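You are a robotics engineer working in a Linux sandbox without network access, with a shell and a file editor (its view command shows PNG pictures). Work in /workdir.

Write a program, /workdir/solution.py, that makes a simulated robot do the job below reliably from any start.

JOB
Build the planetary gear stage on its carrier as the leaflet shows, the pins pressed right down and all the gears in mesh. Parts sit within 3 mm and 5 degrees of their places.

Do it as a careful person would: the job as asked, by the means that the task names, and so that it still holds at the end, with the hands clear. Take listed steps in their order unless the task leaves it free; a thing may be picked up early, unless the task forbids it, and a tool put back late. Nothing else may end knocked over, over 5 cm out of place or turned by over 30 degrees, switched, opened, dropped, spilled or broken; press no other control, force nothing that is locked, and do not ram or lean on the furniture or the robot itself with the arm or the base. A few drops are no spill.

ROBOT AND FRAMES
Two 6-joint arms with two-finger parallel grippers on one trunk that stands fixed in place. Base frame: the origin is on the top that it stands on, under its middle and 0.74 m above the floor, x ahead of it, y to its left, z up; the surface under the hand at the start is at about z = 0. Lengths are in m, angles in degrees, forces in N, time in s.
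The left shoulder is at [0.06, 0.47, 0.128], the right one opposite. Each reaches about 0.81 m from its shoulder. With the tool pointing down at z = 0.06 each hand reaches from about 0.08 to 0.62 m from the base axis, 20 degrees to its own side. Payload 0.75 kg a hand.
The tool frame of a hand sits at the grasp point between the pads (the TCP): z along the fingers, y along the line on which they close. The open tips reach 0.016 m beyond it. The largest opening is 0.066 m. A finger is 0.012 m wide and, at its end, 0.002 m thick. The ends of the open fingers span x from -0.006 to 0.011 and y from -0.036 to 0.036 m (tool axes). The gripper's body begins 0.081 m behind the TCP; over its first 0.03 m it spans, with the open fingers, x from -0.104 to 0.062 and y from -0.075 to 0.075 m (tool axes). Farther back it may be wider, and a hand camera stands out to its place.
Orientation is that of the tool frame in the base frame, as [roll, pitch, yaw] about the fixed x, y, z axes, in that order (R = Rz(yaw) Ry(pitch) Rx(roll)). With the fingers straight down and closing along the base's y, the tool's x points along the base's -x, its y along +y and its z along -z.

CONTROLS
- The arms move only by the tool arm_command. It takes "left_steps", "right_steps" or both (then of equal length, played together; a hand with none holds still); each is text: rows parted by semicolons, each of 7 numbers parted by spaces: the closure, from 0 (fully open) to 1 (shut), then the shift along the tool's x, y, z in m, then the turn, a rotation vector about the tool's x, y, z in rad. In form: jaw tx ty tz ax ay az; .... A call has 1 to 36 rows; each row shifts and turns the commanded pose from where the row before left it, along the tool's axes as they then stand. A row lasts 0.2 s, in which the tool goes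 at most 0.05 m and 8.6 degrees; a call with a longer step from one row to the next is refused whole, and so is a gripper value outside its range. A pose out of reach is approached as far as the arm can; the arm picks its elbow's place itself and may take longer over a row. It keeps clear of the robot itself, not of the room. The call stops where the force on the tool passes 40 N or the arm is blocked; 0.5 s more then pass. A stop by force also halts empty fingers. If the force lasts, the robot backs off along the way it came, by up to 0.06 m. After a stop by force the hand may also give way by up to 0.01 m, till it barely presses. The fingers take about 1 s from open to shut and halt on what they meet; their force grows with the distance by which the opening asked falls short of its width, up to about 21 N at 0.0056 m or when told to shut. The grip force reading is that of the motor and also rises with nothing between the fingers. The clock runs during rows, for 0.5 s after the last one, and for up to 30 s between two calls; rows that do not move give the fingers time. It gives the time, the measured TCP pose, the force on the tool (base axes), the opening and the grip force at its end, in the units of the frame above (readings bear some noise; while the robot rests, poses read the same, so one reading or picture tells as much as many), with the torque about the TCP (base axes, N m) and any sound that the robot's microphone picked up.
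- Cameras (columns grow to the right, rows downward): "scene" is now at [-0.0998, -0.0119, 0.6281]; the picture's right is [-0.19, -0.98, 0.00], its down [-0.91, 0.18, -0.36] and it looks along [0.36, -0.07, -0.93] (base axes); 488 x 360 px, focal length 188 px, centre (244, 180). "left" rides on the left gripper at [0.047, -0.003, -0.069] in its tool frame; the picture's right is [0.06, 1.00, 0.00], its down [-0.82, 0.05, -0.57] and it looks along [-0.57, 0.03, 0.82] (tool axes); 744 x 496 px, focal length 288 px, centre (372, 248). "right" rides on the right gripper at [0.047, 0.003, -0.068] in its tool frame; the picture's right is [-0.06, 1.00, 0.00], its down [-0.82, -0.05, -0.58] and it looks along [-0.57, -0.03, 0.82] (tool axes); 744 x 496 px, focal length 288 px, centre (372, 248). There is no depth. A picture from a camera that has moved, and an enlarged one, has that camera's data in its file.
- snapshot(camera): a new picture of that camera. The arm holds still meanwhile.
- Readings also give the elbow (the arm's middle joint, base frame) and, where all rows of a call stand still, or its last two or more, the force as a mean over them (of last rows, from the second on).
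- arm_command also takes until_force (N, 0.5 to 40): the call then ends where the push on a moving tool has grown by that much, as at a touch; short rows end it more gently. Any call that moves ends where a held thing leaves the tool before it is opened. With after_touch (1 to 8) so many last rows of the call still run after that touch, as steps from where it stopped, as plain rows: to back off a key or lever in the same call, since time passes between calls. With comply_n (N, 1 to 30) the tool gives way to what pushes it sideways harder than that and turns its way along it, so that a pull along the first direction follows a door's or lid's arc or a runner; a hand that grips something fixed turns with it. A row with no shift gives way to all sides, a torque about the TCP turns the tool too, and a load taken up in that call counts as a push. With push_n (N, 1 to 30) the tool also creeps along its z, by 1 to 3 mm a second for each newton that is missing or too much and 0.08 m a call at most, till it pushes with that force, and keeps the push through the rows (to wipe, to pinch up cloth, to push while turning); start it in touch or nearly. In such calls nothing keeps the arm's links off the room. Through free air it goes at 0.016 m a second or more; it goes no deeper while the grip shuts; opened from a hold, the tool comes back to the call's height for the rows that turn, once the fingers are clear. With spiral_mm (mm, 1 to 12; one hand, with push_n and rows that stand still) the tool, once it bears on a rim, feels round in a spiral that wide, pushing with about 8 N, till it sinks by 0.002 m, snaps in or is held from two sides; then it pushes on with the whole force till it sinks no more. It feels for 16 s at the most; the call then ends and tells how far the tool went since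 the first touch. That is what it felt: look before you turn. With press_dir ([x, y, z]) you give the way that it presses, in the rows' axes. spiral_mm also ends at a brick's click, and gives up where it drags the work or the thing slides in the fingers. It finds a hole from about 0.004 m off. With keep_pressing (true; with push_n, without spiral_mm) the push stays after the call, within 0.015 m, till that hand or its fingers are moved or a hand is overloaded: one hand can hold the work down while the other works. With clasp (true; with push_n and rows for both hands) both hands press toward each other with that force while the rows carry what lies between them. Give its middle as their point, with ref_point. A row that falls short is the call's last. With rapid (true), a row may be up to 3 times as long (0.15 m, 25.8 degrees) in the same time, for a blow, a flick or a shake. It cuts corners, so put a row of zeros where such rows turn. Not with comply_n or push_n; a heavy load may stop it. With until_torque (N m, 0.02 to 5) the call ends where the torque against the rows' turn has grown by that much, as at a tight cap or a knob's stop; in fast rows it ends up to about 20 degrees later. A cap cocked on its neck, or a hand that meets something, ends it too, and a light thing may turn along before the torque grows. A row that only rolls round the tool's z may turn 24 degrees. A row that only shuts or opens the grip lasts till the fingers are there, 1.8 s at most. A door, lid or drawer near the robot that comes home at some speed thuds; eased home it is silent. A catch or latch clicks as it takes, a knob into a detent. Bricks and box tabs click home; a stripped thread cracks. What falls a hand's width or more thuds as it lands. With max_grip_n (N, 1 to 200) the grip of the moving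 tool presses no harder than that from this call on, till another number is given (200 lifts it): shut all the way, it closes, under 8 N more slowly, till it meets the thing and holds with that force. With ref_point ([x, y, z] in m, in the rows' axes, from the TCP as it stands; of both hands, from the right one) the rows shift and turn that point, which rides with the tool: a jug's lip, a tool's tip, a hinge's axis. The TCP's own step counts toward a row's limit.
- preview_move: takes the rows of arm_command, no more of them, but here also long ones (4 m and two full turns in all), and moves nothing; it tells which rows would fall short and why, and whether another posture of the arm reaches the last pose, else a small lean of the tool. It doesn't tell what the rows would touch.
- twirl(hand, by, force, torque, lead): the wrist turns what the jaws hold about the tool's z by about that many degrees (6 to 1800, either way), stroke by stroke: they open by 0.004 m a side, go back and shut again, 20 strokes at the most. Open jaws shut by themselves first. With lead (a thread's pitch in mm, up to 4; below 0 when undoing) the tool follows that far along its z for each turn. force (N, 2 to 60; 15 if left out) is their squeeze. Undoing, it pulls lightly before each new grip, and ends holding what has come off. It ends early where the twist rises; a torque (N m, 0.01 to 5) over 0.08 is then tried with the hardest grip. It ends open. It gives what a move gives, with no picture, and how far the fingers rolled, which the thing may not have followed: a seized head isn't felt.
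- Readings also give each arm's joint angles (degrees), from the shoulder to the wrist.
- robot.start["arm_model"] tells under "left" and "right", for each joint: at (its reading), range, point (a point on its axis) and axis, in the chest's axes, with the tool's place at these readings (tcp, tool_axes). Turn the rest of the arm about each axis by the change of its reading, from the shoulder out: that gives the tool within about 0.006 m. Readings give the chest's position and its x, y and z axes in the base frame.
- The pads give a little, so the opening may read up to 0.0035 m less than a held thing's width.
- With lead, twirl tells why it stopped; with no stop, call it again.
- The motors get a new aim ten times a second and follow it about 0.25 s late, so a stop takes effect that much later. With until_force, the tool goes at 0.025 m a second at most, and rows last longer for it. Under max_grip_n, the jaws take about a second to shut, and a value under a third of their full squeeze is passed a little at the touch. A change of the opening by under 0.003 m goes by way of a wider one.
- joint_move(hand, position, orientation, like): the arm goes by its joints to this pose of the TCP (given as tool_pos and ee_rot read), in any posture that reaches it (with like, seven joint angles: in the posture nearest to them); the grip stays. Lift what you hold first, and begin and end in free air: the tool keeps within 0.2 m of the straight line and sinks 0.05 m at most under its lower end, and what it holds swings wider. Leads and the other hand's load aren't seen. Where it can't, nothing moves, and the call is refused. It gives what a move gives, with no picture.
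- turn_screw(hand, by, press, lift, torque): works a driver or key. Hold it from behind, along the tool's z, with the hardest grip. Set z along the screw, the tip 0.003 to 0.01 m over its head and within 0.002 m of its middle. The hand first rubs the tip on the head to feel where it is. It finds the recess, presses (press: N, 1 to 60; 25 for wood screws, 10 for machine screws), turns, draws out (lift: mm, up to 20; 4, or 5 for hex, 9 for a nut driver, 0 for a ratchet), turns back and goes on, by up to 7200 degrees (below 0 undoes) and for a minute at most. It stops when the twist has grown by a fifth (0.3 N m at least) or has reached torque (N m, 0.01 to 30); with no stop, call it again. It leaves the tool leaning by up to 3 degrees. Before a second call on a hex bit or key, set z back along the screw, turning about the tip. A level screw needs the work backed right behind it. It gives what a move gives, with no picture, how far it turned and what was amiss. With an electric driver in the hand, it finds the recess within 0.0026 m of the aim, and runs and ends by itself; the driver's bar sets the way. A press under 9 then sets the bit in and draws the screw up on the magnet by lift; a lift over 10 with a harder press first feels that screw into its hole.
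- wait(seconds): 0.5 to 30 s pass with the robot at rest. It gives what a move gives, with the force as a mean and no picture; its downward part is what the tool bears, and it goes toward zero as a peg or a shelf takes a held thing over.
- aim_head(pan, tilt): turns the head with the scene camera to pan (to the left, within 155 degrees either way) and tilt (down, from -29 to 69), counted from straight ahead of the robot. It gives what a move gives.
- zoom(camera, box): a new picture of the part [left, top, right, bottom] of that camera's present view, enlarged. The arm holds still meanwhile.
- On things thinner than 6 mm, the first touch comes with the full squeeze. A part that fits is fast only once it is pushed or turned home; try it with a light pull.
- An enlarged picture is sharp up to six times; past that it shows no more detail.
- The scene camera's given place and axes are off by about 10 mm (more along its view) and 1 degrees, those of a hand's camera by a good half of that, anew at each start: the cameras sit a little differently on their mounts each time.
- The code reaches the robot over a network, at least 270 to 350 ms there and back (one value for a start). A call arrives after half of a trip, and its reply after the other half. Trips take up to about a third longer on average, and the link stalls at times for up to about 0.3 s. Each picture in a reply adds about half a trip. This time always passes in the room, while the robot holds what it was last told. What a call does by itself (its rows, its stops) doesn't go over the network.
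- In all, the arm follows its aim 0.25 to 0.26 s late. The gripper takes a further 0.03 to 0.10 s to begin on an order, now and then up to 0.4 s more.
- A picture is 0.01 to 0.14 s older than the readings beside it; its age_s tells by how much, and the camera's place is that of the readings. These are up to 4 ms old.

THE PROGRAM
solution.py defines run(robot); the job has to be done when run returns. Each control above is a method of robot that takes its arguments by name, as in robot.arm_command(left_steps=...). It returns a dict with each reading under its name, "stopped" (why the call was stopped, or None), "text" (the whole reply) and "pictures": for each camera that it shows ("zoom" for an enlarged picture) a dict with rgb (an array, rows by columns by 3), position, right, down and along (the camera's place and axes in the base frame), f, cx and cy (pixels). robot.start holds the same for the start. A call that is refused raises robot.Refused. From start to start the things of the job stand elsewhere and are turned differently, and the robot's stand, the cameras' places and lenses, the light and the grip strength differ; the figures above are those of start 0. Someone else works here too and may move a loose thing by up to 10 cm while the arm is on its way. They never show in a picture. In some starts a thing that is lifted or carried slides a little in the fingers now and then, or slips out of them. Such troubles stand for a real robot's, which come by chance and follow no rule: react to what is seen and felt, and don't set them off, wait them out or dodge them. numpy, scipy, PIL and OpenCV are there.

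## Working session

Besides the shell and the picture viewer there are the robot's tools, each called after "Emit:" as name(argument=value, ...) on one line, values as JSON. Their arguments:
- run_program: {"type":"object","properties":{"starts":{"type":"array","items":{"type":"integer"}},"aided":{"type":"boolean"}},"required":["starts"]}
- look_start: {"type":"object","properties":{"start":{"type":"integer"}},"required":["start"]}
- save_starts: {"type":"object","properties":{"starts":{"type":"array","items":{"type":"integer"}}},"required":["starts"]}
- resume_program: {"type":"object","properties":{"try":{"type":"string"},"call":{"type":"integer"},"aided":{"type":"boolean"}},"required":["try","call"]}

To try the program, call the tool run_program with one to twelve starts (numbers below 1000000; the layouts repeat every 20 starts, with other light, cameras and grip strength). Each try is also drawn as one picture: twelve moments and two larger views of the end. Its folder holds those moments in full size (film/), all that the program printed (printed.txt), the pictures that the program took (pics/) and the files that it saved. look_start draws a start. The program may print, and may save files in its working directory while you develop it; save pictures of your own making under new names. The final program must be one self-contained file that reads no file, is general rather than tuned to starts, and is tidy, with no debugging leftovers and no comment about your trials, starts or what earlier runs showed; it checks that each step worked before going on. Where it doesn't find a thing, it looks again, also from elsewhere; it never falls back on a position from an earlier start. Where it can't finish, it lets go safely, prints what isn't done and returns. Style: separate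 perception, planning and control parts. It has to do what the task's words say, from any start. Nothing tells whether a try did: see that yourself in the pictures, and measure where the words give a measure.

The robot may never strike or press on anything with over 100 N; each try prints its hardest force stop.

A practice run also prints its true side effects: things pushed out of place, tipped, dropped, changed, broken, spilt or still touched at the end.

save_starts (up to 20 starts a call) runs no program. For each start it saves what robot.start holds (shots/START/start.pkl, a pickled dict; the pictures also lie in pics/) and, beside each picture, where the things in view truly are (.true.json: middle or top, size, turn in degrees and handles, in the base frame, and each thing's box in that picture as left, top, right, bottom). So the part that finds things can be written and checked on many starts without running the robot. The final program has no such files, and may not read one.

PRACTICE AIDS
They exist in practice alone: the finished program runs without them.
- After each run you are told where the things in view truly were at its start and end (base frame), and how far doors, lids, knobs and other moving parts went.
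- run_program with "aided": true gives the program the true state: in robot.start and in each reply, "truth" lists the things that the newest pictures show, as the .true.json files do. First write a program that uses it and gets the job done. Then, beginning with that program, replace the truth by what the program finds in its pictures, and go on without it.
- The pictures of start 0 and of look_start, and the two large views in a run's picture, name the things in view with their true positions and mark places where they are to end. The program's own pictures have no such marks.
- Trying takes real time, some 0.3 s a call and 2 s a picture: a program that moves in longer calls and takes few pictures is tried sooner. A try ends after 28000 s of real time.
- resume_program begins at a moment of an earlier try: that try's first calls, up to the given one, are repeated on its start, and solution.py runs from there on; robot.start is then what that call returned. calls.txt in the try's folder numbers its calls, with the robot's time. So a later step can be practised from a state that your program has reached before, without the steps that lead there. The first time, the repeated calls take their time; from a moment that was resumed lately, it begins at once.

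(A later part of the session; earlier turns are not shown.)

View /workdir/pics/m.png

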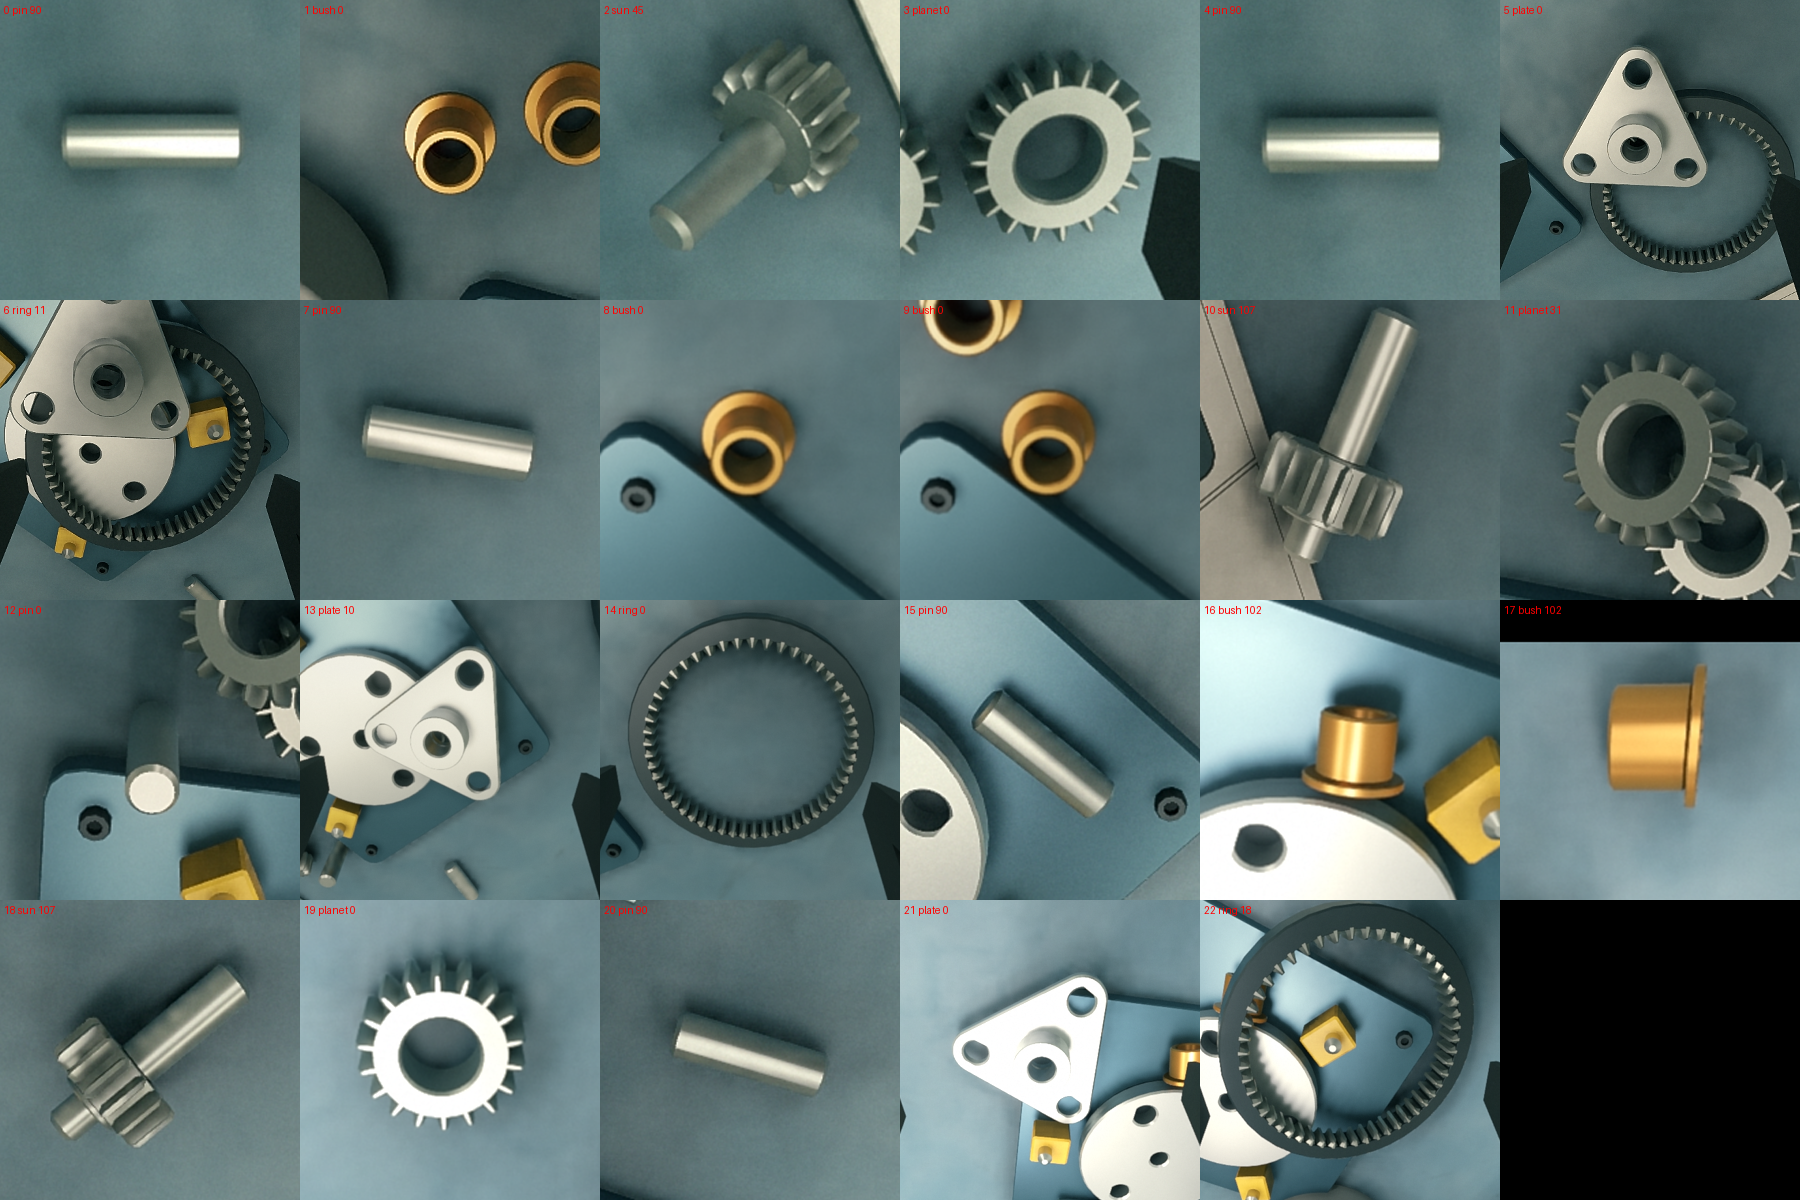

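```bash
cd /workdir; ls; ls src dev; wc -l src/*; cat src/a_geom.py src/b_edges.py
```

```text
dev
pics
runs
shots
solution.py
src
start0
dev:
a.txt
b.txt
ba.py
ba2.py
base.py
bias.py
build.py
cams0.pkl
dry.py
e1.py
e2.py
e3.py
ed.py
fb.py
fingba.py
fixP.pkl
fixba.py
fixgeo.py
fr.py
kin.py
kinfit.py
layouts.pkl
lg.sh
lib.py
mklay.py
mont.py
mv.py
mv2.py
mv3.py
ov.py
partba.py
pb.py
pb2.py
ph.py
ph2.py
plot.py
q1.py
q2.py
q3.py
q4.py
q5.py
rackba.py
reg.py
scenecams.pkl
scn.py
show.py
sm.py
steps.py
stiff.py
t_fing.py
t_scene.py
t_scene2.py
trace.py
x1.py
x2.py
x_prev.py
x_scene.py
x_steps.py

src:
a_geom.py
b_edges.py
c_parts.py
d_scene.py
e_sight.py
f_plan.py
g_linkage.py
h_arm.py
i_skills.py
j_main.py
  104 src/a_geom.py
  292 src/b_edges.py
  206 src/c_parts.py
  102 src/d_scene.py
  152 src/e_sight.py
  136 src/f_plan.py
  131 src/g_linkage.py
  194 src/h_arm.py
  194 src/i_skills.py
   80 src/j_main.py
 1591 total
import itertools
import math

import cv2
import numpy as np
from scipy.ndimage import median_filter
from scipy.spatial import ConvexHull
from scipy.spatial.transform import Rotation

MM = 1e-3
DEG = math.pi / 180
UP = np.array([0.0, 0.0, 1.0])


# ======================================================================================
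# Geometry: poses are 4 x 4 matrices, lengths are in metres, angles in radians
# ======================================================================================

def rot(vector):
    return cv2.Rodrigues(np.array(vector, float).reshape(3, 1))[0]


def about_y(a):
    c, s = math.cos(a), math.sin(a)
    return np.array([[c, 0, s], [0, 1, 0], [-s, 0, c]])


def about_z(a):
    c, s = math.cos(a), math.sin(a)
    return np.array([[c, -s, 0], [s, c, 0], [0, 0, 1]])


def rotvec(matrix):
    return Rotation.from_matrix(matrix[:3, :3]).as_rotvec()


def pose(position=(0, 0, 0), rotation=None):
    T = np.eye(4)
    T[:3, 3] = position
    if rotation is not None:
        T[:3, :3] = rotation
    return T


def upright(x, y, z=0.0, yaw=0.0):
    return pose((x, y, z), about_z(yaw))


def inverse(T):
    return pose(-T[:3, :3].T @ T[:3, 3], T[:3, :3].T)


def carry(T, points):
    return np.asarray(points, float) @ T[:3, :3].T + T[:3, 3]


def nudged(T, step):
    """T shifted by step[:3] and turned about its own origin by step[3:], both in the outer frame."""
    return pose(T[:3, 3] + step[:3], rot(step[3:]) @ T[:3, :3])


def difference(A, B):
    """The step that nudges B to A."""
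    return np.r_[A[:3, 3] - B[:3, 3], rotvec(A[:3, :3] @ B[:3, :3].T)]


def raised(T, height):
    return nudged(T, np.r_[UP * height, 0, 0, 0])


def unit(v):
    return v / np.maximum(np.linalg.norm(v, axis=-1, keepdims=True), 1e-12)


def heading(angle):
    return np.array([math.cos(angle), math.sin(angle), 0.0])


def bearing(v):
    return math.atan2(v[1], v[0])


def wrap(angle, period=2 * math.pi):
    return (angle + period / 2) % period - period / 2


def lean(T):
    """Angle between the z axis of a pose and the vertical."""
    return math.acos(np.clip(T[2, 2], -1, 1))


def turn_between(a, b):
    axis = np.cross(a, b)
    return rot(unit(axis) * math.atan2(np.linalg.norm(axis), a @ b))


def levelled(T, height=0.0):
    """The upright pose that shares with T the point at this height on its axis."""
    R = turn_between(T[:3, 2], UP) @ T[:3, :3]
    return pose(carry(T, UP * height) - UP * height, R)


def ease(share):
    return 0.5 - 0.5 * math.cos(math.pi * share)


# ======================================================================================
# Perception: edge models and their fit to pictures
# ======================================================================================

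# What an edge looks like when crossed outward: the change of (brightness, warmth).
ANY, DARKER, LIGHTER, BLUER = (0, 0), (-1, 0), (1, 0), (0, -1)


class Shape:
    """Sample points on the edges of a thing, with the solids that can hide them."""

    def __init__(self):
        self.samples = np.zeros((0, 12))    # point, tangent, outward direction, look, weight
        self.barrels = []                   # round walls, whose outline depends on the view
        self.tubes = []
        self.blocks = []                    # convex solids, as the planes that bound them

    def add(self, points, tangents, outward, look, weight):
        n = len(points)
        block = np.c_[points, np.broadcast_to(tangents, (n, 3)), np.broadcast_to(outward, (n, 3)),
                      np.tile([*look, weight], (n, 1))]
        self.samples = np.r_[self.samples, block]

    def circle(self, radius, z, look=ANY, at=(0, 0), count=36, weight=1.0, arc=(0, 2 * math.pi)):
        a = arc[0] + (np.arange(count) + 0.5) / count * (arc[1] - arc[0])
        out = np.c_[np.cos(a), np.sin(a), 0 * a]
        self.add(radius * out + [at[0], at[1], z], np.cross(UP, out), out, look, weight)

    def line(self, a, b, outward, look=ANY, count=10, weight=1.0):
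        a, b = np.array(a, float), np.array(b, float)
        s = (np.arange(count)[:, None] + 0.5) / count
        self.add(a + s * (b - a), unit(b - a), outward, look, weight)

    def barrel(self, radius, z0, z1, look=ANY, at=(0, 0), count=8, weight=1.0):
        self.barrels.append((np.array(at[:2], float), radius, z0, z1, look, count, weight))

    def tube(self, inner, outer, z0, z1, at=(0, 0)):
        self.tubes.append((np.array(at[:2], float), inner, outer, z0, z1))

    def block(self, corners):
        self.blocks.append(np.unique(ConvexHull(corners).equations.round(6), axis=0))

    def prism(self, outline, z0, z1):
        self.block([(c[0], c[1], z) for c in outline for z in (z0, z1)])

    def distance(self, points):
        """A lower bound of each point's distance from the solids; negative inside them."""
        nearest = np.full(len(points), np.inf)
        for at, inner, outer, z0, z1 in self.tubes:
            r = np.linalg.norm(points[:, :2] - at, axis=1)
            beside = np.maximum(r - outer, inner - r) if inner else r - outer
            over = np.maximum(points[:, 2] - z1, z0 - points[:, 2])
            nearest = np.minimum(nearest, np.where(np.minimum(beside, over) > 0, np.hypot(beside, over),
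                                                   np.maximum(beside, over)))
        for planes in self.blocks:
            nearest = np.minimum(nearest, (points @ planes[:, :3].T + planes[:, 3]).max(1))
        return nearest

    def in_metres(self):
        """Scales a shape that was drawn in millimetres."""
        self.samples[:, :3] *= MM
        self.barrels = [(at * MM, r * MM, z0 * MM, z1 * MM, *rest) for at, r, z0, z1, *rest in self.barrels]
        self.tubes = [tuple(value * MM for value in tube) for tube in self.tubes]
        self.blocks = [planes * [1, 1, 1, MM] for planes in self.blocks]
        return self

    def seen_from(self, eye):
        """All edge samples for a camera at eye (in the shape's frame)."""
        outline = Shape()
        for at, radius, z0, z1, look, count, weight in self.barrels:
            to_eye = eye[:2] - at
            distance = np.linalg.norm(to_eye)
            if distance > 1.3 * radius:
                for side in (-1, 1):
                    out = heading(bearing(to_eye) + side * math.acos(radius / distance))
                    foot = np.r_[at, 0] + radius * out
                    outline.line(foot + UP * z0, foot + UP * z1, out, look, count, weight)
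        return np.r_[self.samples, outline.samples]

    def hides(self, points, eye, grow):
        """Which points the solids, grown by a margin, hide from eye (all in the shape's frame)."""
        ray = eye - points
        hidden = np.zeros(len(points), bool)
        rise = np.where(np.abs(ray[:, 2]) < 1e-9, 1e-9, ray[:, 2])
        run = np.maximum((ray[:, :2] ** 2).sum(1), 1e-12)
        for at, inner, outer, z0, z1 in self.tubes:
            a, b = (z0 - grow - points[:, 2]) / rise, (z1 + grow - points[:, 2]) / rise
            near, far = np.maximum(np.minimum(a, b), 0), np.minimum(np.maximum(a, b), 1)
            offset = points[:, :2] - at
            closest = np.clip(-(offset * ray[:, :2]).sum(1) / run, near, far)
            radii = [np.linalg.norm(offset + t[:, None] * ray[:, :2], axis=1) for t in (closest, near, far)]
            hidden |= (far > near) & (radii[0] < outer + grow) & (np.maximum(radii[1], radii[2]) > inner - grow)
        for planes in self.blocks:
            height = points @ planes[:, :3].T + planes[:, 3] - grow
            slope = ray @ planes[:, :3].T
            slope[np.abs(slope) < 1e-12] = 1e-12
            t = -height / slope
            near = np.maximum(np.where(slope < 0, t, -np.inf).max(1), 0)
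            far = np.minimum(np.where(slope > 0, t, np.inf).min(1), 1)
            hidden |= far > near
        return hidden


class View:
    """A picture, with its brightness and warmth gradients."""

    def __init__(self, picture):
        self.rgb = np.asarray(picture["rgb"])[:, :, :3]
        self.f = float(picture["f"])
        self.centre = np.array([picture["cx"], picture["cy"]], float) - 0.5
        self.size = np.array(self.rgb.shape[1::-1])
        axes = np.array([picture["right"], picture["down"], picture["along"]], float).T
        self.reported = pose(picture["position"], Rotation.from_matrix(axes).as_matrix())
        level = self.rgb.astype(np.float32) + 20
        self.channels = np.dstack([level.mean(2), 0.7 * np.log(level[..., 0] / level[..., 2])])
        self._gradients = {}

    def gradients(self, blur):
        """Gradients scaled to the size of a step; that of brightness is relative to its surroundings."""
        if blur not in self._gradients:
            smooth = cv2.GaussianBlur(self.channels, (0, 0), blur)
            g = np.dstack([cv2.Sobel(smooth, -1, 1, 0), cv2.Sobel(smooth, -1, 0, 1)])
            g[..., ::2] /= cv2.GaussianBlur(self.channels[..., 0], (0, 0), 3 + 2 * blur)[..., None]
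            self._gradients[blur] = g * (2.5 * math.hypot(blur, 0.9) / 8)
        return self._gradients[blur]

    def pixels(self, points):
        """Pixels of points given in the camera's frame."""
        return points[..., :2] / np.maximum(points[..., 2:], 1e-3) * self.f + self.centre

    def rays(self, pixels):
        flat = (np.atleast_2d(pixels) - self.centre) / self.f
        return np.c_[flat, np.ones(len(flat))]

    def contains(self, pixels, margin=3):
        return ((pixels > margin) & (pixels < self.size - 1 - margin)).all(-1)

    def sample(self, image, pixels):
        return cv2.remap(image, pixels.astype(np.float32), None, cv2.INTER_LINEAR)

    def edge_strength(self, pixels, normals, looks, blur):
        """How much the picture at pixels (n x m x 2) looks like the n expected edges."""
        g = self.sample(self.gradients(blur), pixels)
        nx, ny = normals[:, 0, None, None], normals[:, 1, None, None]
        across, along = g[..., :2] * nx + g[..., 2:] * ny, g[..., :2] * ny - g[..., 2:] * nx
        signed = (across * looks[:, None, :]).sum(2)
        strength = np.where(looks.any(1)[:, None], signed, np.linalg.norm(across, axis=2))
        return strength - 0.5 * np.linalg.norm(along, axis=2)


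def saturate(strength):
    strength = np.maximum(strength - 0.02, 0)
    return strength / (strength + 0.06)


class Outline:
    """The edges of placed shapes that a view shows. Poses here are in the camera's frame."""

    def __init__(self, view, placed, blockers=()):
        blocks = []
        for shape, T in placed:
            s = shape.seen_from(inverse(T)[:3, 3])
            R = T[:3, :3]
            blocks.append(np.c_[carry(T, s[:, :3]), s[:, 3:6] @ R.T, s[:, 6:9] @ R.T, s[:, 9:]])
        s = np.vstack(blocks)
        s = s[(s[:, 2] > 0.01) & view.contains(view.pixels(s[:, :3]))]
        for shape, T, grow in [(shape, T, -0.3 * MM) for shape, T in placed] + list(blockers):
            back = inverse(T)
            s = s[~shape.hides(carry(back, s[:, :3]), back[:3, 3], grow)]
        self.view, self.points, self.looks, self.weights = view, s[:, :3], s[:, 9:11], s[:, 11]
        self.pixels = view.pixels(self.points)
        tangents = unit(view.pixels(self.points + 1e-5 * s[:, 3:6]) - self.pixels)
        normals = tangents[:, ::-1] * [1, -1]
        outward = ((view.pixels(self.points + 1e-5 * s[:, 6:9]) - self.pixels) * normals).sum(1)
        self.normals = normals * np.where(outward < 0, -1, 1)[:, None]

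    def __len__(self):
        return len(self.points)

    def find_edges(self, reach):
        """Looks across every sample for edges within reach (pixels); keeps the best few."""
        step = max(0.5, reach / 14)
        blur = 0.8 if step < 0.9 else 1.5 if step < 1.8 else 3.0
        s = np.arange(-reach - step, reach + 1.5 * step, step)
        spots = self.pixels[:, None] + s[None, :, None] * self.normals[:, None]
        g = self.view.edge_strength(spots, self.normals, self.looks, blur)
        left, mid, right = g[:, :-2], g[:, 1:-1], g[:, 2:]
        peak = (mid > left) & (mid >= right) & self.view.contains(spots[:, 1:-1], 1)
        offset = s[1:-1] + step * 0.5 * (left - right) / np.minimum(left - 2 * mid + right, -1e-9)
        quality = np.where(peak, saturate(mid), 0)
        best = np.argsort(-quality, axis=1)[:, :4]
        self.offsets, self.quality = np.take_along_axis(offset, best, 1), np.take_along_axis(quality, best, 1)

    def misfit(self, moved, spread):
        """Distance from each moved sample to its likeliest edge, and how much to trust that edge."""
        gap = self.offsets - ((self.view.pixels(moved) - self.pixels) * self.normals).sum(1)[:, None]
        trust = self.quality / (1 + (gap / spread) ** 2) ** 2
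        best = trust.argmax(1)[:, None]
        return np.take_along_axis(gap, best, 1)[:, 0], np.take_along_axis(trust, best, 1)[:, 0]

    def slopes(self, moved):
        """Change of each sample's pixel across its edge with its position."""
        flat = moved[:, :2] / moved[:, 2:]
        return np.c_[self.normals, -(self.normals * flat).sum(1)] * self.view.f / moved[:, 2:]

    def best_shifts(self, reach, keep):
        """The shifts of the whole outline, in pixels, that lay it best on the picture's edges."""
        step = max(1.0, reach / 22)
        blur = 0.8 if step < 1.2 else 1.5 if step < 2.6 else 3.0
        s = np.arange(-reach, reach + step / 2, step)
        shifts = np.stack(np.meshgrid(s, s), -1).reshape(-1, 2)
        use = slice(None, None, 1 + len(self) // 200)
        g = self.view.edge_strength(self.pixels[use, None] + shifts, self.normals[use], self.looks[use], blur)
        score = (self.weights[use] @ saturate(g)).reshape(len(s), -1).astype(np.float32)
        peaks = np.flatnonzero(score >= cv2.dilate(score, np.ones((5, 5))))
        return shifts[peaks[np.argsort(-score.ravel()[peaks])[:keep]]]


class Fit:
    """A fitted pose with its covariance, the share of its edges that were found, and their count."""

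    def __init__(self, T, covariance=None, score=0.0, count=0):
        self.T, self.covariance, self.score, self.count = T, covariance, score, count


def refine(views, camera, members, start, guess, covariance, blockers, reaches):
    """Moves a rigid group of shapes from start onto the edges of views that share one camera pose.

    members are (shape, pose in the group); guess and covariance are the prior on the group's pose;
    blockers are (shape, pose, margin) of things that only hide; reaches are angles at the camera.
    """
    back = inverse(camera)
    blockers = [(shape, back @ T, grow) for shape, T, grow in blockers]
    prior = np.linalg.inv(covariance)
    T = start
    for reach in reaches:
        outlines = [Outline(v, [(shape, back @ T @ P) for shape, P in members], blockers) for v in views]
        outlines = [o for o in outlines if len(o)]
        if sum(map(len, outlines)) < 10:
            return Fit(guess, covariance)
        for o in outlines:
            o.find_edges(max(reach * o.view.f, 2.5))
        undo = inverse(T) @ camera
        for share in (0.7, 0.5, 0.35, 0.25, 0.25):
            information, pull = prior.copy(), prior @ difference(guess, T)
            for o in outlines:
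                spread = max(share * reach * o.view.f, 0.8)
                moved = carry(back @ T @ undo, o.points)
                gap, trust = o.misfit(moved, spread)
                slope = o.slopes(moved) @ camera[:3, :3].T
                rows = np.c_[slope, np.cross(carry(camera, moved) - T[:3, 3], slope)]
                weighted = rows.T * (trust * o.weights / spread ** 2)
                information += weighted @ rows
                pull += weighted @ gap
            T = nudged(T, np.linalg.solve(information, pull))
    found = sum(o.weights @ o.misfit(carry(back @ T @ undo, o.points), max(2.0, o.view.f / 300))[1] for o in outlines)
    total = sum(o.weights.sum() for o in outlines)
    return Fit(T, np.linalg.inv(information), found / total, total)


def shifted_starts(view, camera, members, start, covariance, blockers, search, keep):
    """Poses near start whose outlines, shifted across the view by up to search, match it best."""
    back = inverse(camera)
    outline = Outline(view, [(shape, back @ start @ P) for shape, P in members],
                      [(shape, back @ T, grow) for shape, T, grow in blockers])
    if len(outline) < 10:
        return []
    slope = outline.slopes(outline.points) @ camera[:3, :3].T
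    rows = np.c_[slope, np.cross(carry(camera, outline.points) - start[:3, 3], slope)]
    gain = np.linalg.solve(np.linalg.inv(covariance) + rows.T @ rows / 100, rows.T / 100)
    return [nudged(start, gain @ (outline.normals @ shift)) for shift in outline.best_shifts(search * view.f, keep)]


def fit_shapes(views, camera, members, guess, covariance, blockers=(), search=0.0, reach=0.02, draws=0):
    """The best refinement from the guess, from so many draws of the prior, and from shifts of these."""
    reaches = [r for r in (reach, reach / 2, reach / 4) if r > 0.006] + [0.005, 0.004]
    steps = np.random.default_rng(0).standard_normal((draws // 2, 6)) @ np.linalg.cholesky(covariance).T
    starts = [guess] + [nudged(guess, sign * step) for step in steps for sign in (1, -1)]
    if search:
        starts = [guess] + [T for start in starts for T in shifted_starts(
            views[0], camera, members, start, covariance, blockers, search, 2 if draws else 4)]
    fits = [refine(views, camera, members, start, guess, covariance, blockers, reaches) for start in starts]
    most = max(max(fit.count for fit in fits), 1)
    return max(fits, key=lambda fit: fit.score * math.sqrt(fit.count / most))


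def spread(shift, turn, rise=None, spin=None):
    """Covariance of a pose from the deviations of its level shift, tilt, rise and spin."""
    rise, spin = shift if rise is None else rise, turn if spin is None else spin
    return np.diag(np.array([shift, shift, rise, turn, turn, spin]) ** 2 + 1e-14)
```

```bash
cd /workdir; cat src/c_parts.py src/d_scene.py
```

```text
# ======================================================================================
# Perception: the things of the job, drawn in millimetres, standing on their origins
# ======================================================================================

STATIONS = [33 * MM * heading(k * 120 * DEG) for k in range(3)]     # the carrier's outer holes
RACK_SLOTS = np.array([(-69, 0, 4), (-27, 0, 4), (15, 0, 4), (69, 0, 6)]) * MM      # three pins, then the sun
FINGERTIP = np.array([3.0, 0.0, 18.0]) * MM                         # between the tips, in the hand's frame
PAD = FINGERTIP - 4 * MM * UP                                       # where the fingers hold things
WIDEST = 66 * MM


def pin_shape():
    s = Shape()
    s.circle(4.9, 40, count=20)
    s.circle(6, 38.6, count=20)
    s.circle(6, 0.7, count=32)
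    s.barrel(6, 2, 38, count=14)
    s.tube(0, 6, 0.5, 38.8)
    return s.in_metres()


def bush_shape():
    s = Shape()
    s.circle(12, 1.4, count=40)
    s.circle(12, 0.6, BLUER, count=40)
    s.circle(9, 15.6, count=28)
    s.circle(8.3, 16.5, count=28)
    s.circle(6.65, 16.5, LIGHTER, count=24)
    s.circle(6.2, 15.9, count=16)
    s.barrel(9, 3, 15, count=5)
    s.tube(6.1, 9, 0, 15.8)
    s.tube(6.1, 12, 0, 1.6)
    return s.in_metres()


def planet_shape():
    s = Shape()
    s.circle(15.4, 14, DARKER, count=54)
    s.circle(9.95, 14, LIGHTER)
    s.circle(9.2, 13.2, count=24)
    s.circle(9.2, 1.0, count=24)
    s.tube(9.2, 19.2, 0.5, 12)
    s.tube(9.2, 15.5, 0.5, 13.4)
    return s.in_metres()


def sun_shape():
    s = Shape()
    s.circle(4.55, 60, count=20)
    s.circle(6, 58.3, count=20)
    s.barrel(6, 27, 58, count=12)
    s.circle(12.4, 26, DARKER, count=45)
    s.tube(0, 6, 26, 58.5)
    s.tube(0, 16.2, 12, 24)
    s.tube(0, 5, 0, 12)
    return s.in_metres()


def ring_shape():
    s = Shape()
    s.circle(62, 13.4, count=90)
    s.circle(62, 1.0, LIGHTER, count=90)
    s.circle(54.35, 14, count=90)
    s.tube(49.5, 62, 0, 13.5)
    return s.in_metres()


def plate_shape():
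    s = Shape()
    rim = []
    for k in range(3):
        here, beyond, out = (heading((k * 120 + turn) * DEG) for turn in (0, 120, 60))
        for radius, z, look in ((12.3, 5.2, ANY), (11.4, 6.2, DARKER)):
            s.circle(radius, z, look, at=33 * here, count=8, arc=((k * 120 - 60) * DEG, (k * 120 + 60) * DEG))
            s.line(33 * here + radius * out + z * UP, 33 * beyond + radius * out + z * UP, out, look, count=16)
        s.circle(6.7, 6.0, at=33 * here, count=20)
        rim += [33 * here + 12.3 * heading((k * 120 + turn) * DEG) for turn in (-60, -20, 20, 60)]
    s.circle(13.85, 19.8)
    s.circle(6.85, 20, LIGHTER, count=24)
    s.barrel(13.9, 8, 18, count=4)
    s.prism(rim, 0, 5.2)
    s.tube(6.2, 13.9, 0, 19.3)
    return s.in_metres()


def fixture_shape():
    """The base plate with its three posts, and the carrier; its x axis points at an outer hole."""
    s = Shape()
    s.circle(45.05, 26, count=70)
    s.circle(45.95, 24.7, DARKER, count=70)
    s.tube(0, 45.8, 10, 24.6)
    for at, bore in [((0, 0), 5.1)] + [(station / MM, 6.08) for station in STATIONS]:
        s.circle(bore, 24.7, LIGHTER, at=at, count=20)
        s.circle(bore + 0.95, 26, at=at, count=14)
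    for k in range(3):
        u = heading((k * 120 + 60) * DEG)
        v = np.cross(UP, u)
        top = [52.8 * u - 9.1 * v, 74.2 * u - 9.1 * v, 74.2 * u + 9.1 * v, 52.8 * u + 9.1 * v]
        for a, b, out in zip(top, np.roll(top, -1, 0), (-v, u, v, -u)):
            s.line(a + 0.12 * (b - a) + 26.9 * UP, b + 0.12 * (a - b) + 26.9 * UP, out, count=7)
        s.prism(top, 10, 26.9)
        s.circle(3.97, 34.05, at=66.4 * u, count=12)
        s.tube(0, 3.9, 27, 34, at=66.4 * u)
        s.tube(0, 2, 34, 38, at=66.4 * u)
    for k in range(4):
        u, v = heading(k * 90 * DEG), heading((k + 1) * 90 * DEG)
        s.line(81.45 * u - 70 * v + 9.8 * UP, 81.45 * u + 70 * v + 9.8 * UP, u, count=24)
        s.circle(4.55, 10.5, LIGHTER, at=68.1 * (u + v), count=12)
    s.prism([(x, y) for x in (-81.6, 81.6) for y in (-81.6, 81.6)], 0, 9.5)
    return s.in_metres()


def rack_shape():
    s = Shape()
    for side in (-1, 1):
        s.line((-85, 16 * side, 15.5), (85, 16 * side, 15.5), (0, side, 0), DARKER, count=40)
        s.line((89 * side, -11, 15.5), (89 * side, 11, 15.5), (side, 0, 0), DARKER, count=8)
        s.circle(4.6, 6.5, LIGHTER, at=(97 * side, 0), count=12)
    for slot in RACK_SLOTS[:3]:
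        s.circle(7.25, 15.6, LIGHTER, at=slot / MM, count=16)
    s.prism([(x, y) for x in (-89, 89) for y in (-16, 16)], 0, 15.6)
    s.prism([(x, y) for x in (-104, 104) for y in (-17, 17)], 0, 5)
    return s.in_metres()


def finger_corners(width, z):
    """Corners of both fingers' sections at a height z along the hand, in metres."""
    back = FINGERTIP[2] - z
    return np.array([[(x, side * (width / 2 + y), z) for x in (-2 * MM - 0.363 * back, 8 * MM + 0.189 * back)
                      for y in (0.1 * back, 1.5 * MM + 0.478 * back)] for side in (-1, 1)])


def finger_shape(width):
    s = Shape()
    tips, middles, roots = (finger_corners(width, z * MM) for z in (18, -17, -60))
    for side, tip, middle, root in zip((-1, 1), tips, middles, roots):
        s.line(tip[0], tip[2], UP, LIGHTER, count=12)
        s.line(tip[2] + [0, side * 0.4 * MM, 0], tip[3] - [0, side * 0.4 * MM, 0], (1, 0, 0), LIGHTER, 3, 2)
        s.line(tip[0], middle[0], (-1, 0, 0), LIGHTER, count=24)
        s.line(tip[3], tip[3] + 0.85 * (middle[3] - tip[3]), (0.3, side, 0.5), LIGHTER, count=24)
        s.block(np.r_[tip, root])
        s.block(np.r_[middle, root, root + [0, side * 0.06, 0]])
    return s


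def stand_shape():
    """The robot's foot, the pole that leans back from it to the head, and the bases of both arms."""
    s = Shape()
    s.tube(0, 50, 0, 55)
    s.tube(0, 38, 55, 110)
    s.block([22 * heading(k * 45 * DEG) + centre for k in range(8) for centre in ((0, 0, 100), (-85, 0, 520))])
    for side in (-1, 1):
        centre = np.array([60, 470 * side, 0])
        for out in (heading(-side * 90 * DEG), heading(-side * 135 * DEG)):
            along = 36 * np.cross(UP, out)
            s.line(centre + 102 * out - along, centre + 102 * out + along, out, LIGHTER, count=30)
        s.prism([centre + 109 * heading((22.5 + 45 * k) * DEG) for k in range(8)], 0, 22)
        s.prism([centre + (x, y, 0) for x in (-200, 0) for y in (-50, 50)], 0, 70)
        s.tube(0, 70, 22, 170, at=centre)
    return s.in_metres()


class Teeth:
    """The flat ridges at the height z on a gear's tooth ends, between two radii.

    A gear's phase is count times its turn on the carrier, plus offset. Gears of like phase mesh.
    """

    def __init__(self, count, z, inner, outer, offset=0.0):
        angles = np.linspace(0, 2 * math.pi, 24 * abs(count), endpoint=False)
        self.count = count
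        self.points = np.array([r * heading(a) + z * UP for r in np.linspace(inner, outer, 4) for a in angles]) * MM
        self.phases = np.tile(count * angles + offset, 4)


class Kind:
    """A kind of part, with its measures given in millimetres.

    The fingers hold it by a wall of the given width, whose middle is wall from its axis, with their
    tips at the height grip. In the stage it stands at the height seat. It is clear of all at hover
    above that, and on its way down it has to find its guides at the heights gates, turned right
    within play. period is the turn that brings it onto itself (0 for a round part).
    """

    def __init__(self, name, shape, radius, height, width, grip, seat, hover, gates, play, wall=0.0, period=0.0,
                 teeth=None):
        self.name, self.shape, self.period, self.play, self.teeth = name, shape, period, play, teeth
        self.radius, self.height, self.width = radius * MM, height * MM, width * MM
        self.grip, self.seat, self.hover, self.wall = grip * MM, seat * MM, hover * MM, wall * MM
        self.gates = [gate * MM for gate in gates]
        self.opening = self.width + 20 * MM


PIN = Kind("pin", pin_shape(), 6, 40, width=12, grip=24, seat=14, hover=24, gates=[12], play=4 * DEG)
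BUSH = Kind("bush", bush_shape(), 12, 16.5, width=18, grip=6, seat=26, hover=40, gates=[28], play=4 * DEG)
PLANET = Kind("planet", planet_shape(), 19.5, 14, width=38.5, grip=4, seat=28, hover=37, gates=[14.5], play=3 * DEG,
              teeth=Teeth(18, 14, 16.1, 18.6, math.pi))
RING = Kind("ring", ring_shape(), 62, 14, width=12.5, grip=3, seat=28, hover=26, gates=[14], play=1.2 * DEG,
            wall=55.7, teeth=Teeth(51, 14, 51, 53.8))
SUN = Kind("sun", sun_shape(), 16.5, 60, width=12, grip=42, seat=16, hover=26, gates=[14, 10], play=3 * DEG,
           teeth=Teeth(-15, 26, 13.1, 15.4))
PLATE = Kind("plate", plate_shape(), 45.3, 20, width=27.8, grip=9, seat=42.5, hover=45, gates=[33.5, 11.5],
             play=1.2 * DEG, period=120 * DEG)
FIXTURE, RACK, STAND = fixture_shape(), rack_shape(), stand_shape()


# ======================================================================================
# Perception: finding things in the head camera's view of the bench
# ======================================================================================

BENCH_AREA = np.array([[-0.18, -0.54], [0.43, 0.54]])


def stitch(pictures):
    """One picture from enlarged parts of the same view."""
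    f = min(p["f"] for p in pictures)
    low = np.min([np.array([-p["cx"], -p["cy"]]) / p["f"] for p in pictures], 0)
    high = np.max([(np.array(p["rgb"].shape[1::-1]) - [p["cx"], p["cy"]]) / p["f"] for p in pictures], 0)
    (width, height), (cx, cy) = ((high - low) * f).astype(int), -low * f
    rgb = np.empty((height, width, 3), np.uint8)
    rgb[:] = np.median(np.vstack([p["rgb"][::8, ::8, :3].reshape(-1, 3) for p in pictures]), 0)
    for p in pictures:
        s = f / p["f"]
        placing = np.array([[s, 0, cx - 0.5 - s * (p["cx"] - 0.5)], [0, s, cy - 0.5 - s * (p["cy"] - 0.5)]])
        cv2.warpAffine(np.ascontiguousarray(p["rgb"][:, :, :3]), placing, (width, height), rgb,
                       cv2.INTER_LINEAR, cv2.BORDER_TRANSPARENT)
    return dict(pictures[0], rgb=rgb, f=f, cx=cx, cy=cy)


class Overview:
    """A view of the whole bench. Things are sought by their plan and confirmed by their edges."""

    CELL = 2 * MM

    def __init__(self, view):
        eye = pose(view.reported[:3, 3])
        stand = fit_shapes([view], view.reported, [(STAND, inverse(eye))], eye, spread(12 * MM, 1.2 * DEG, 16 * MM),
                           search=0.09, reach=0.03, draws=8)
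        self.view, self.camera, self.score = view, eye @ inverse(stand.T) @ view.reported, stand.score
        self.grid = np.stack(np.meshgrid(*[np.arange(a, b, self.CELL) for a, b in BENCH_AREA.T], indexing="ij"), -1)
        smooth = cv2.GaussianBlur(view.channels, (0, 0), 1.0)
        smooth[..., 0] = np.log(smooth[..., 0])
        self.lighter, self.warmer = np.moveaxis(smooth - self.bare_bench(smooth), 2, 0)
        self.foreign = np.clip(np.maximum((self.warmer - 0.02) / 0.06, (-0.3 - self.lighter) / 0.3), 0, 1)

    def bare_bench(self, image):
        """What the image would be with nothing on the bench."""
        middle = self.plan(image, 0)[50:-50, 90:-90]
        coarse = cv2.resize(image, None, fx=0.1, fy=0.1, interpolation=cv2.INTER_AREA)
        usual = np.median(middle, (0, 1))
        coarse[(np.abs(coarse - usual) > [0.4, 0.13]).any(2)] = usual
        return cv2.resize(median_filter(coarse, (15, 15, 1)), image.shape[1::-1])

    def plan(self, image, z):
        """The image as seen from above, for things at the height z."""
        points = np.dstack([self.grid, np.full(self.grid.shape[:2], z)])
        return self.view.sample(image.astype(np.float32), self.view.pixels(carry(inverse(self.camera), points)))

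    def likely_places(self, shape, z, yaws, count):
        """Poses at which the shape's section at z lies on something foreign, with bare bench around it."""
        plan = self.plan(self.foreign, z)
        s = np.arange(-50, 51) * self.CELL
        cells = np.stack(np.meshgrid(s, s, [z], indexing="ij"), -1).reshape(-1, 3)
        scores = []
        for yaw in yaws:
            gap = shape.distance(cells @ about_z(yaw)).reshape(len(s), -1)
            inside, around = gap < 0, (gap > 2 * MM) & (gap < 8 * MM)
            scores.append(cv2.filter2D(plan, -1, (inside / inside.sum() - 0.7 * around / around.sum()).astype(np.float32)))
        best = np.max(scores, 0)
        peaks = np.argwhere((best >= cv2.dilate(best, np.ones((11, 11)))) & (best > 0.3))
        peaks = sorted(map(tuple, peaks), key=lambda cell: -best[cell])[:count]
        return [upright(*self.grid[cell], 0, yaws[np.argmax([score[cell] for score in scores])]) for cell in peaks]

    def find(self, members, z, period=0.0, count=4, blockers=()):
        """Fits of a group whose first shape's section at z repeats after the turn period; the best first."""
        yaws = np.arange(0, period, 4 * DEG) if period else [0.0]
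        turns = np.arange(0, 6.28, period) if period else [0.0]
        fits = []
        for T in self.likely_places(members[0][0], z, yaws, count):
            guesses = [T @ upright(0, 0, 0, turn) for turn in turns]
            prior = spread(4 * MM, 0.5 * DEG, 2 * MM, 4 * DEG if period else 0)
            fit = max((fit_shapes([self.view], self.camera, members, guess, prior, blockers, search=0.015, reach=0.008)
                       for guess in guesses), key=lambda fit: fit.score)
            fits.append(Fit(self.on_bench(fit.T, z), fit.covariance, fit.score, fit.count))
        return sorted(fits, key=lambda fit: -fit.score)

    def on_bench(self, T, z):
        """The upright pose on the bench that looks like T."""
        eye, seen = self.camera[:3, 3], carry(T, UP * z)
        x, y, _ = eye + (seen - eye) * (eye[2] - z) / (eye[2] - seen[2])
        return upright(x, y, 0, bearing(T[:3, 0]))

    def leaflet(self):
        """A solid around the printed tent card: the large, light patches with much detail on them."""
        light = self.plan((self.warmer > 0.06) & (self.lighter > -0.16), 0) > 0.5
        detail = self.plan(np.linalg.norm(self.view.gradients(0.8)[..., ::2], axis=2) > 0.15, 0)
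        card = Shape()
        for contour in cv2.findContours(light.astype(np.uint8), cv2.RETR_EXTERNAL, cv2.CHAIN_APPROX_SIMPLE)[0]:
            hull = cv2.convexHull(contour)[:, 0]
            inside = cv2.erode(cv2.fillConvexPoly(np.zeros(light.shape, np.uint8), hull, 1), np.ones((5, 5))) > 0
            foot = self.grid[hull[:, 1], hull[:, 0]]
            at_border = (np.abs(foot[:, 0, None] - BENCH_AREA[:, 0]) < 0.02).any()
            if at_border and np.ptp(foot[:, 1]) > 0.1 and inside.any() and detail[inside].mean() > 0.06:
                away = np.array([np.sign(foot[:, 0].mean()), 0])
                card.block([(*(corner + back * away), z) for corner in foot for back, z in ((0, 0), (0.09, 0.27), (0.2, 0))])
        return card
```

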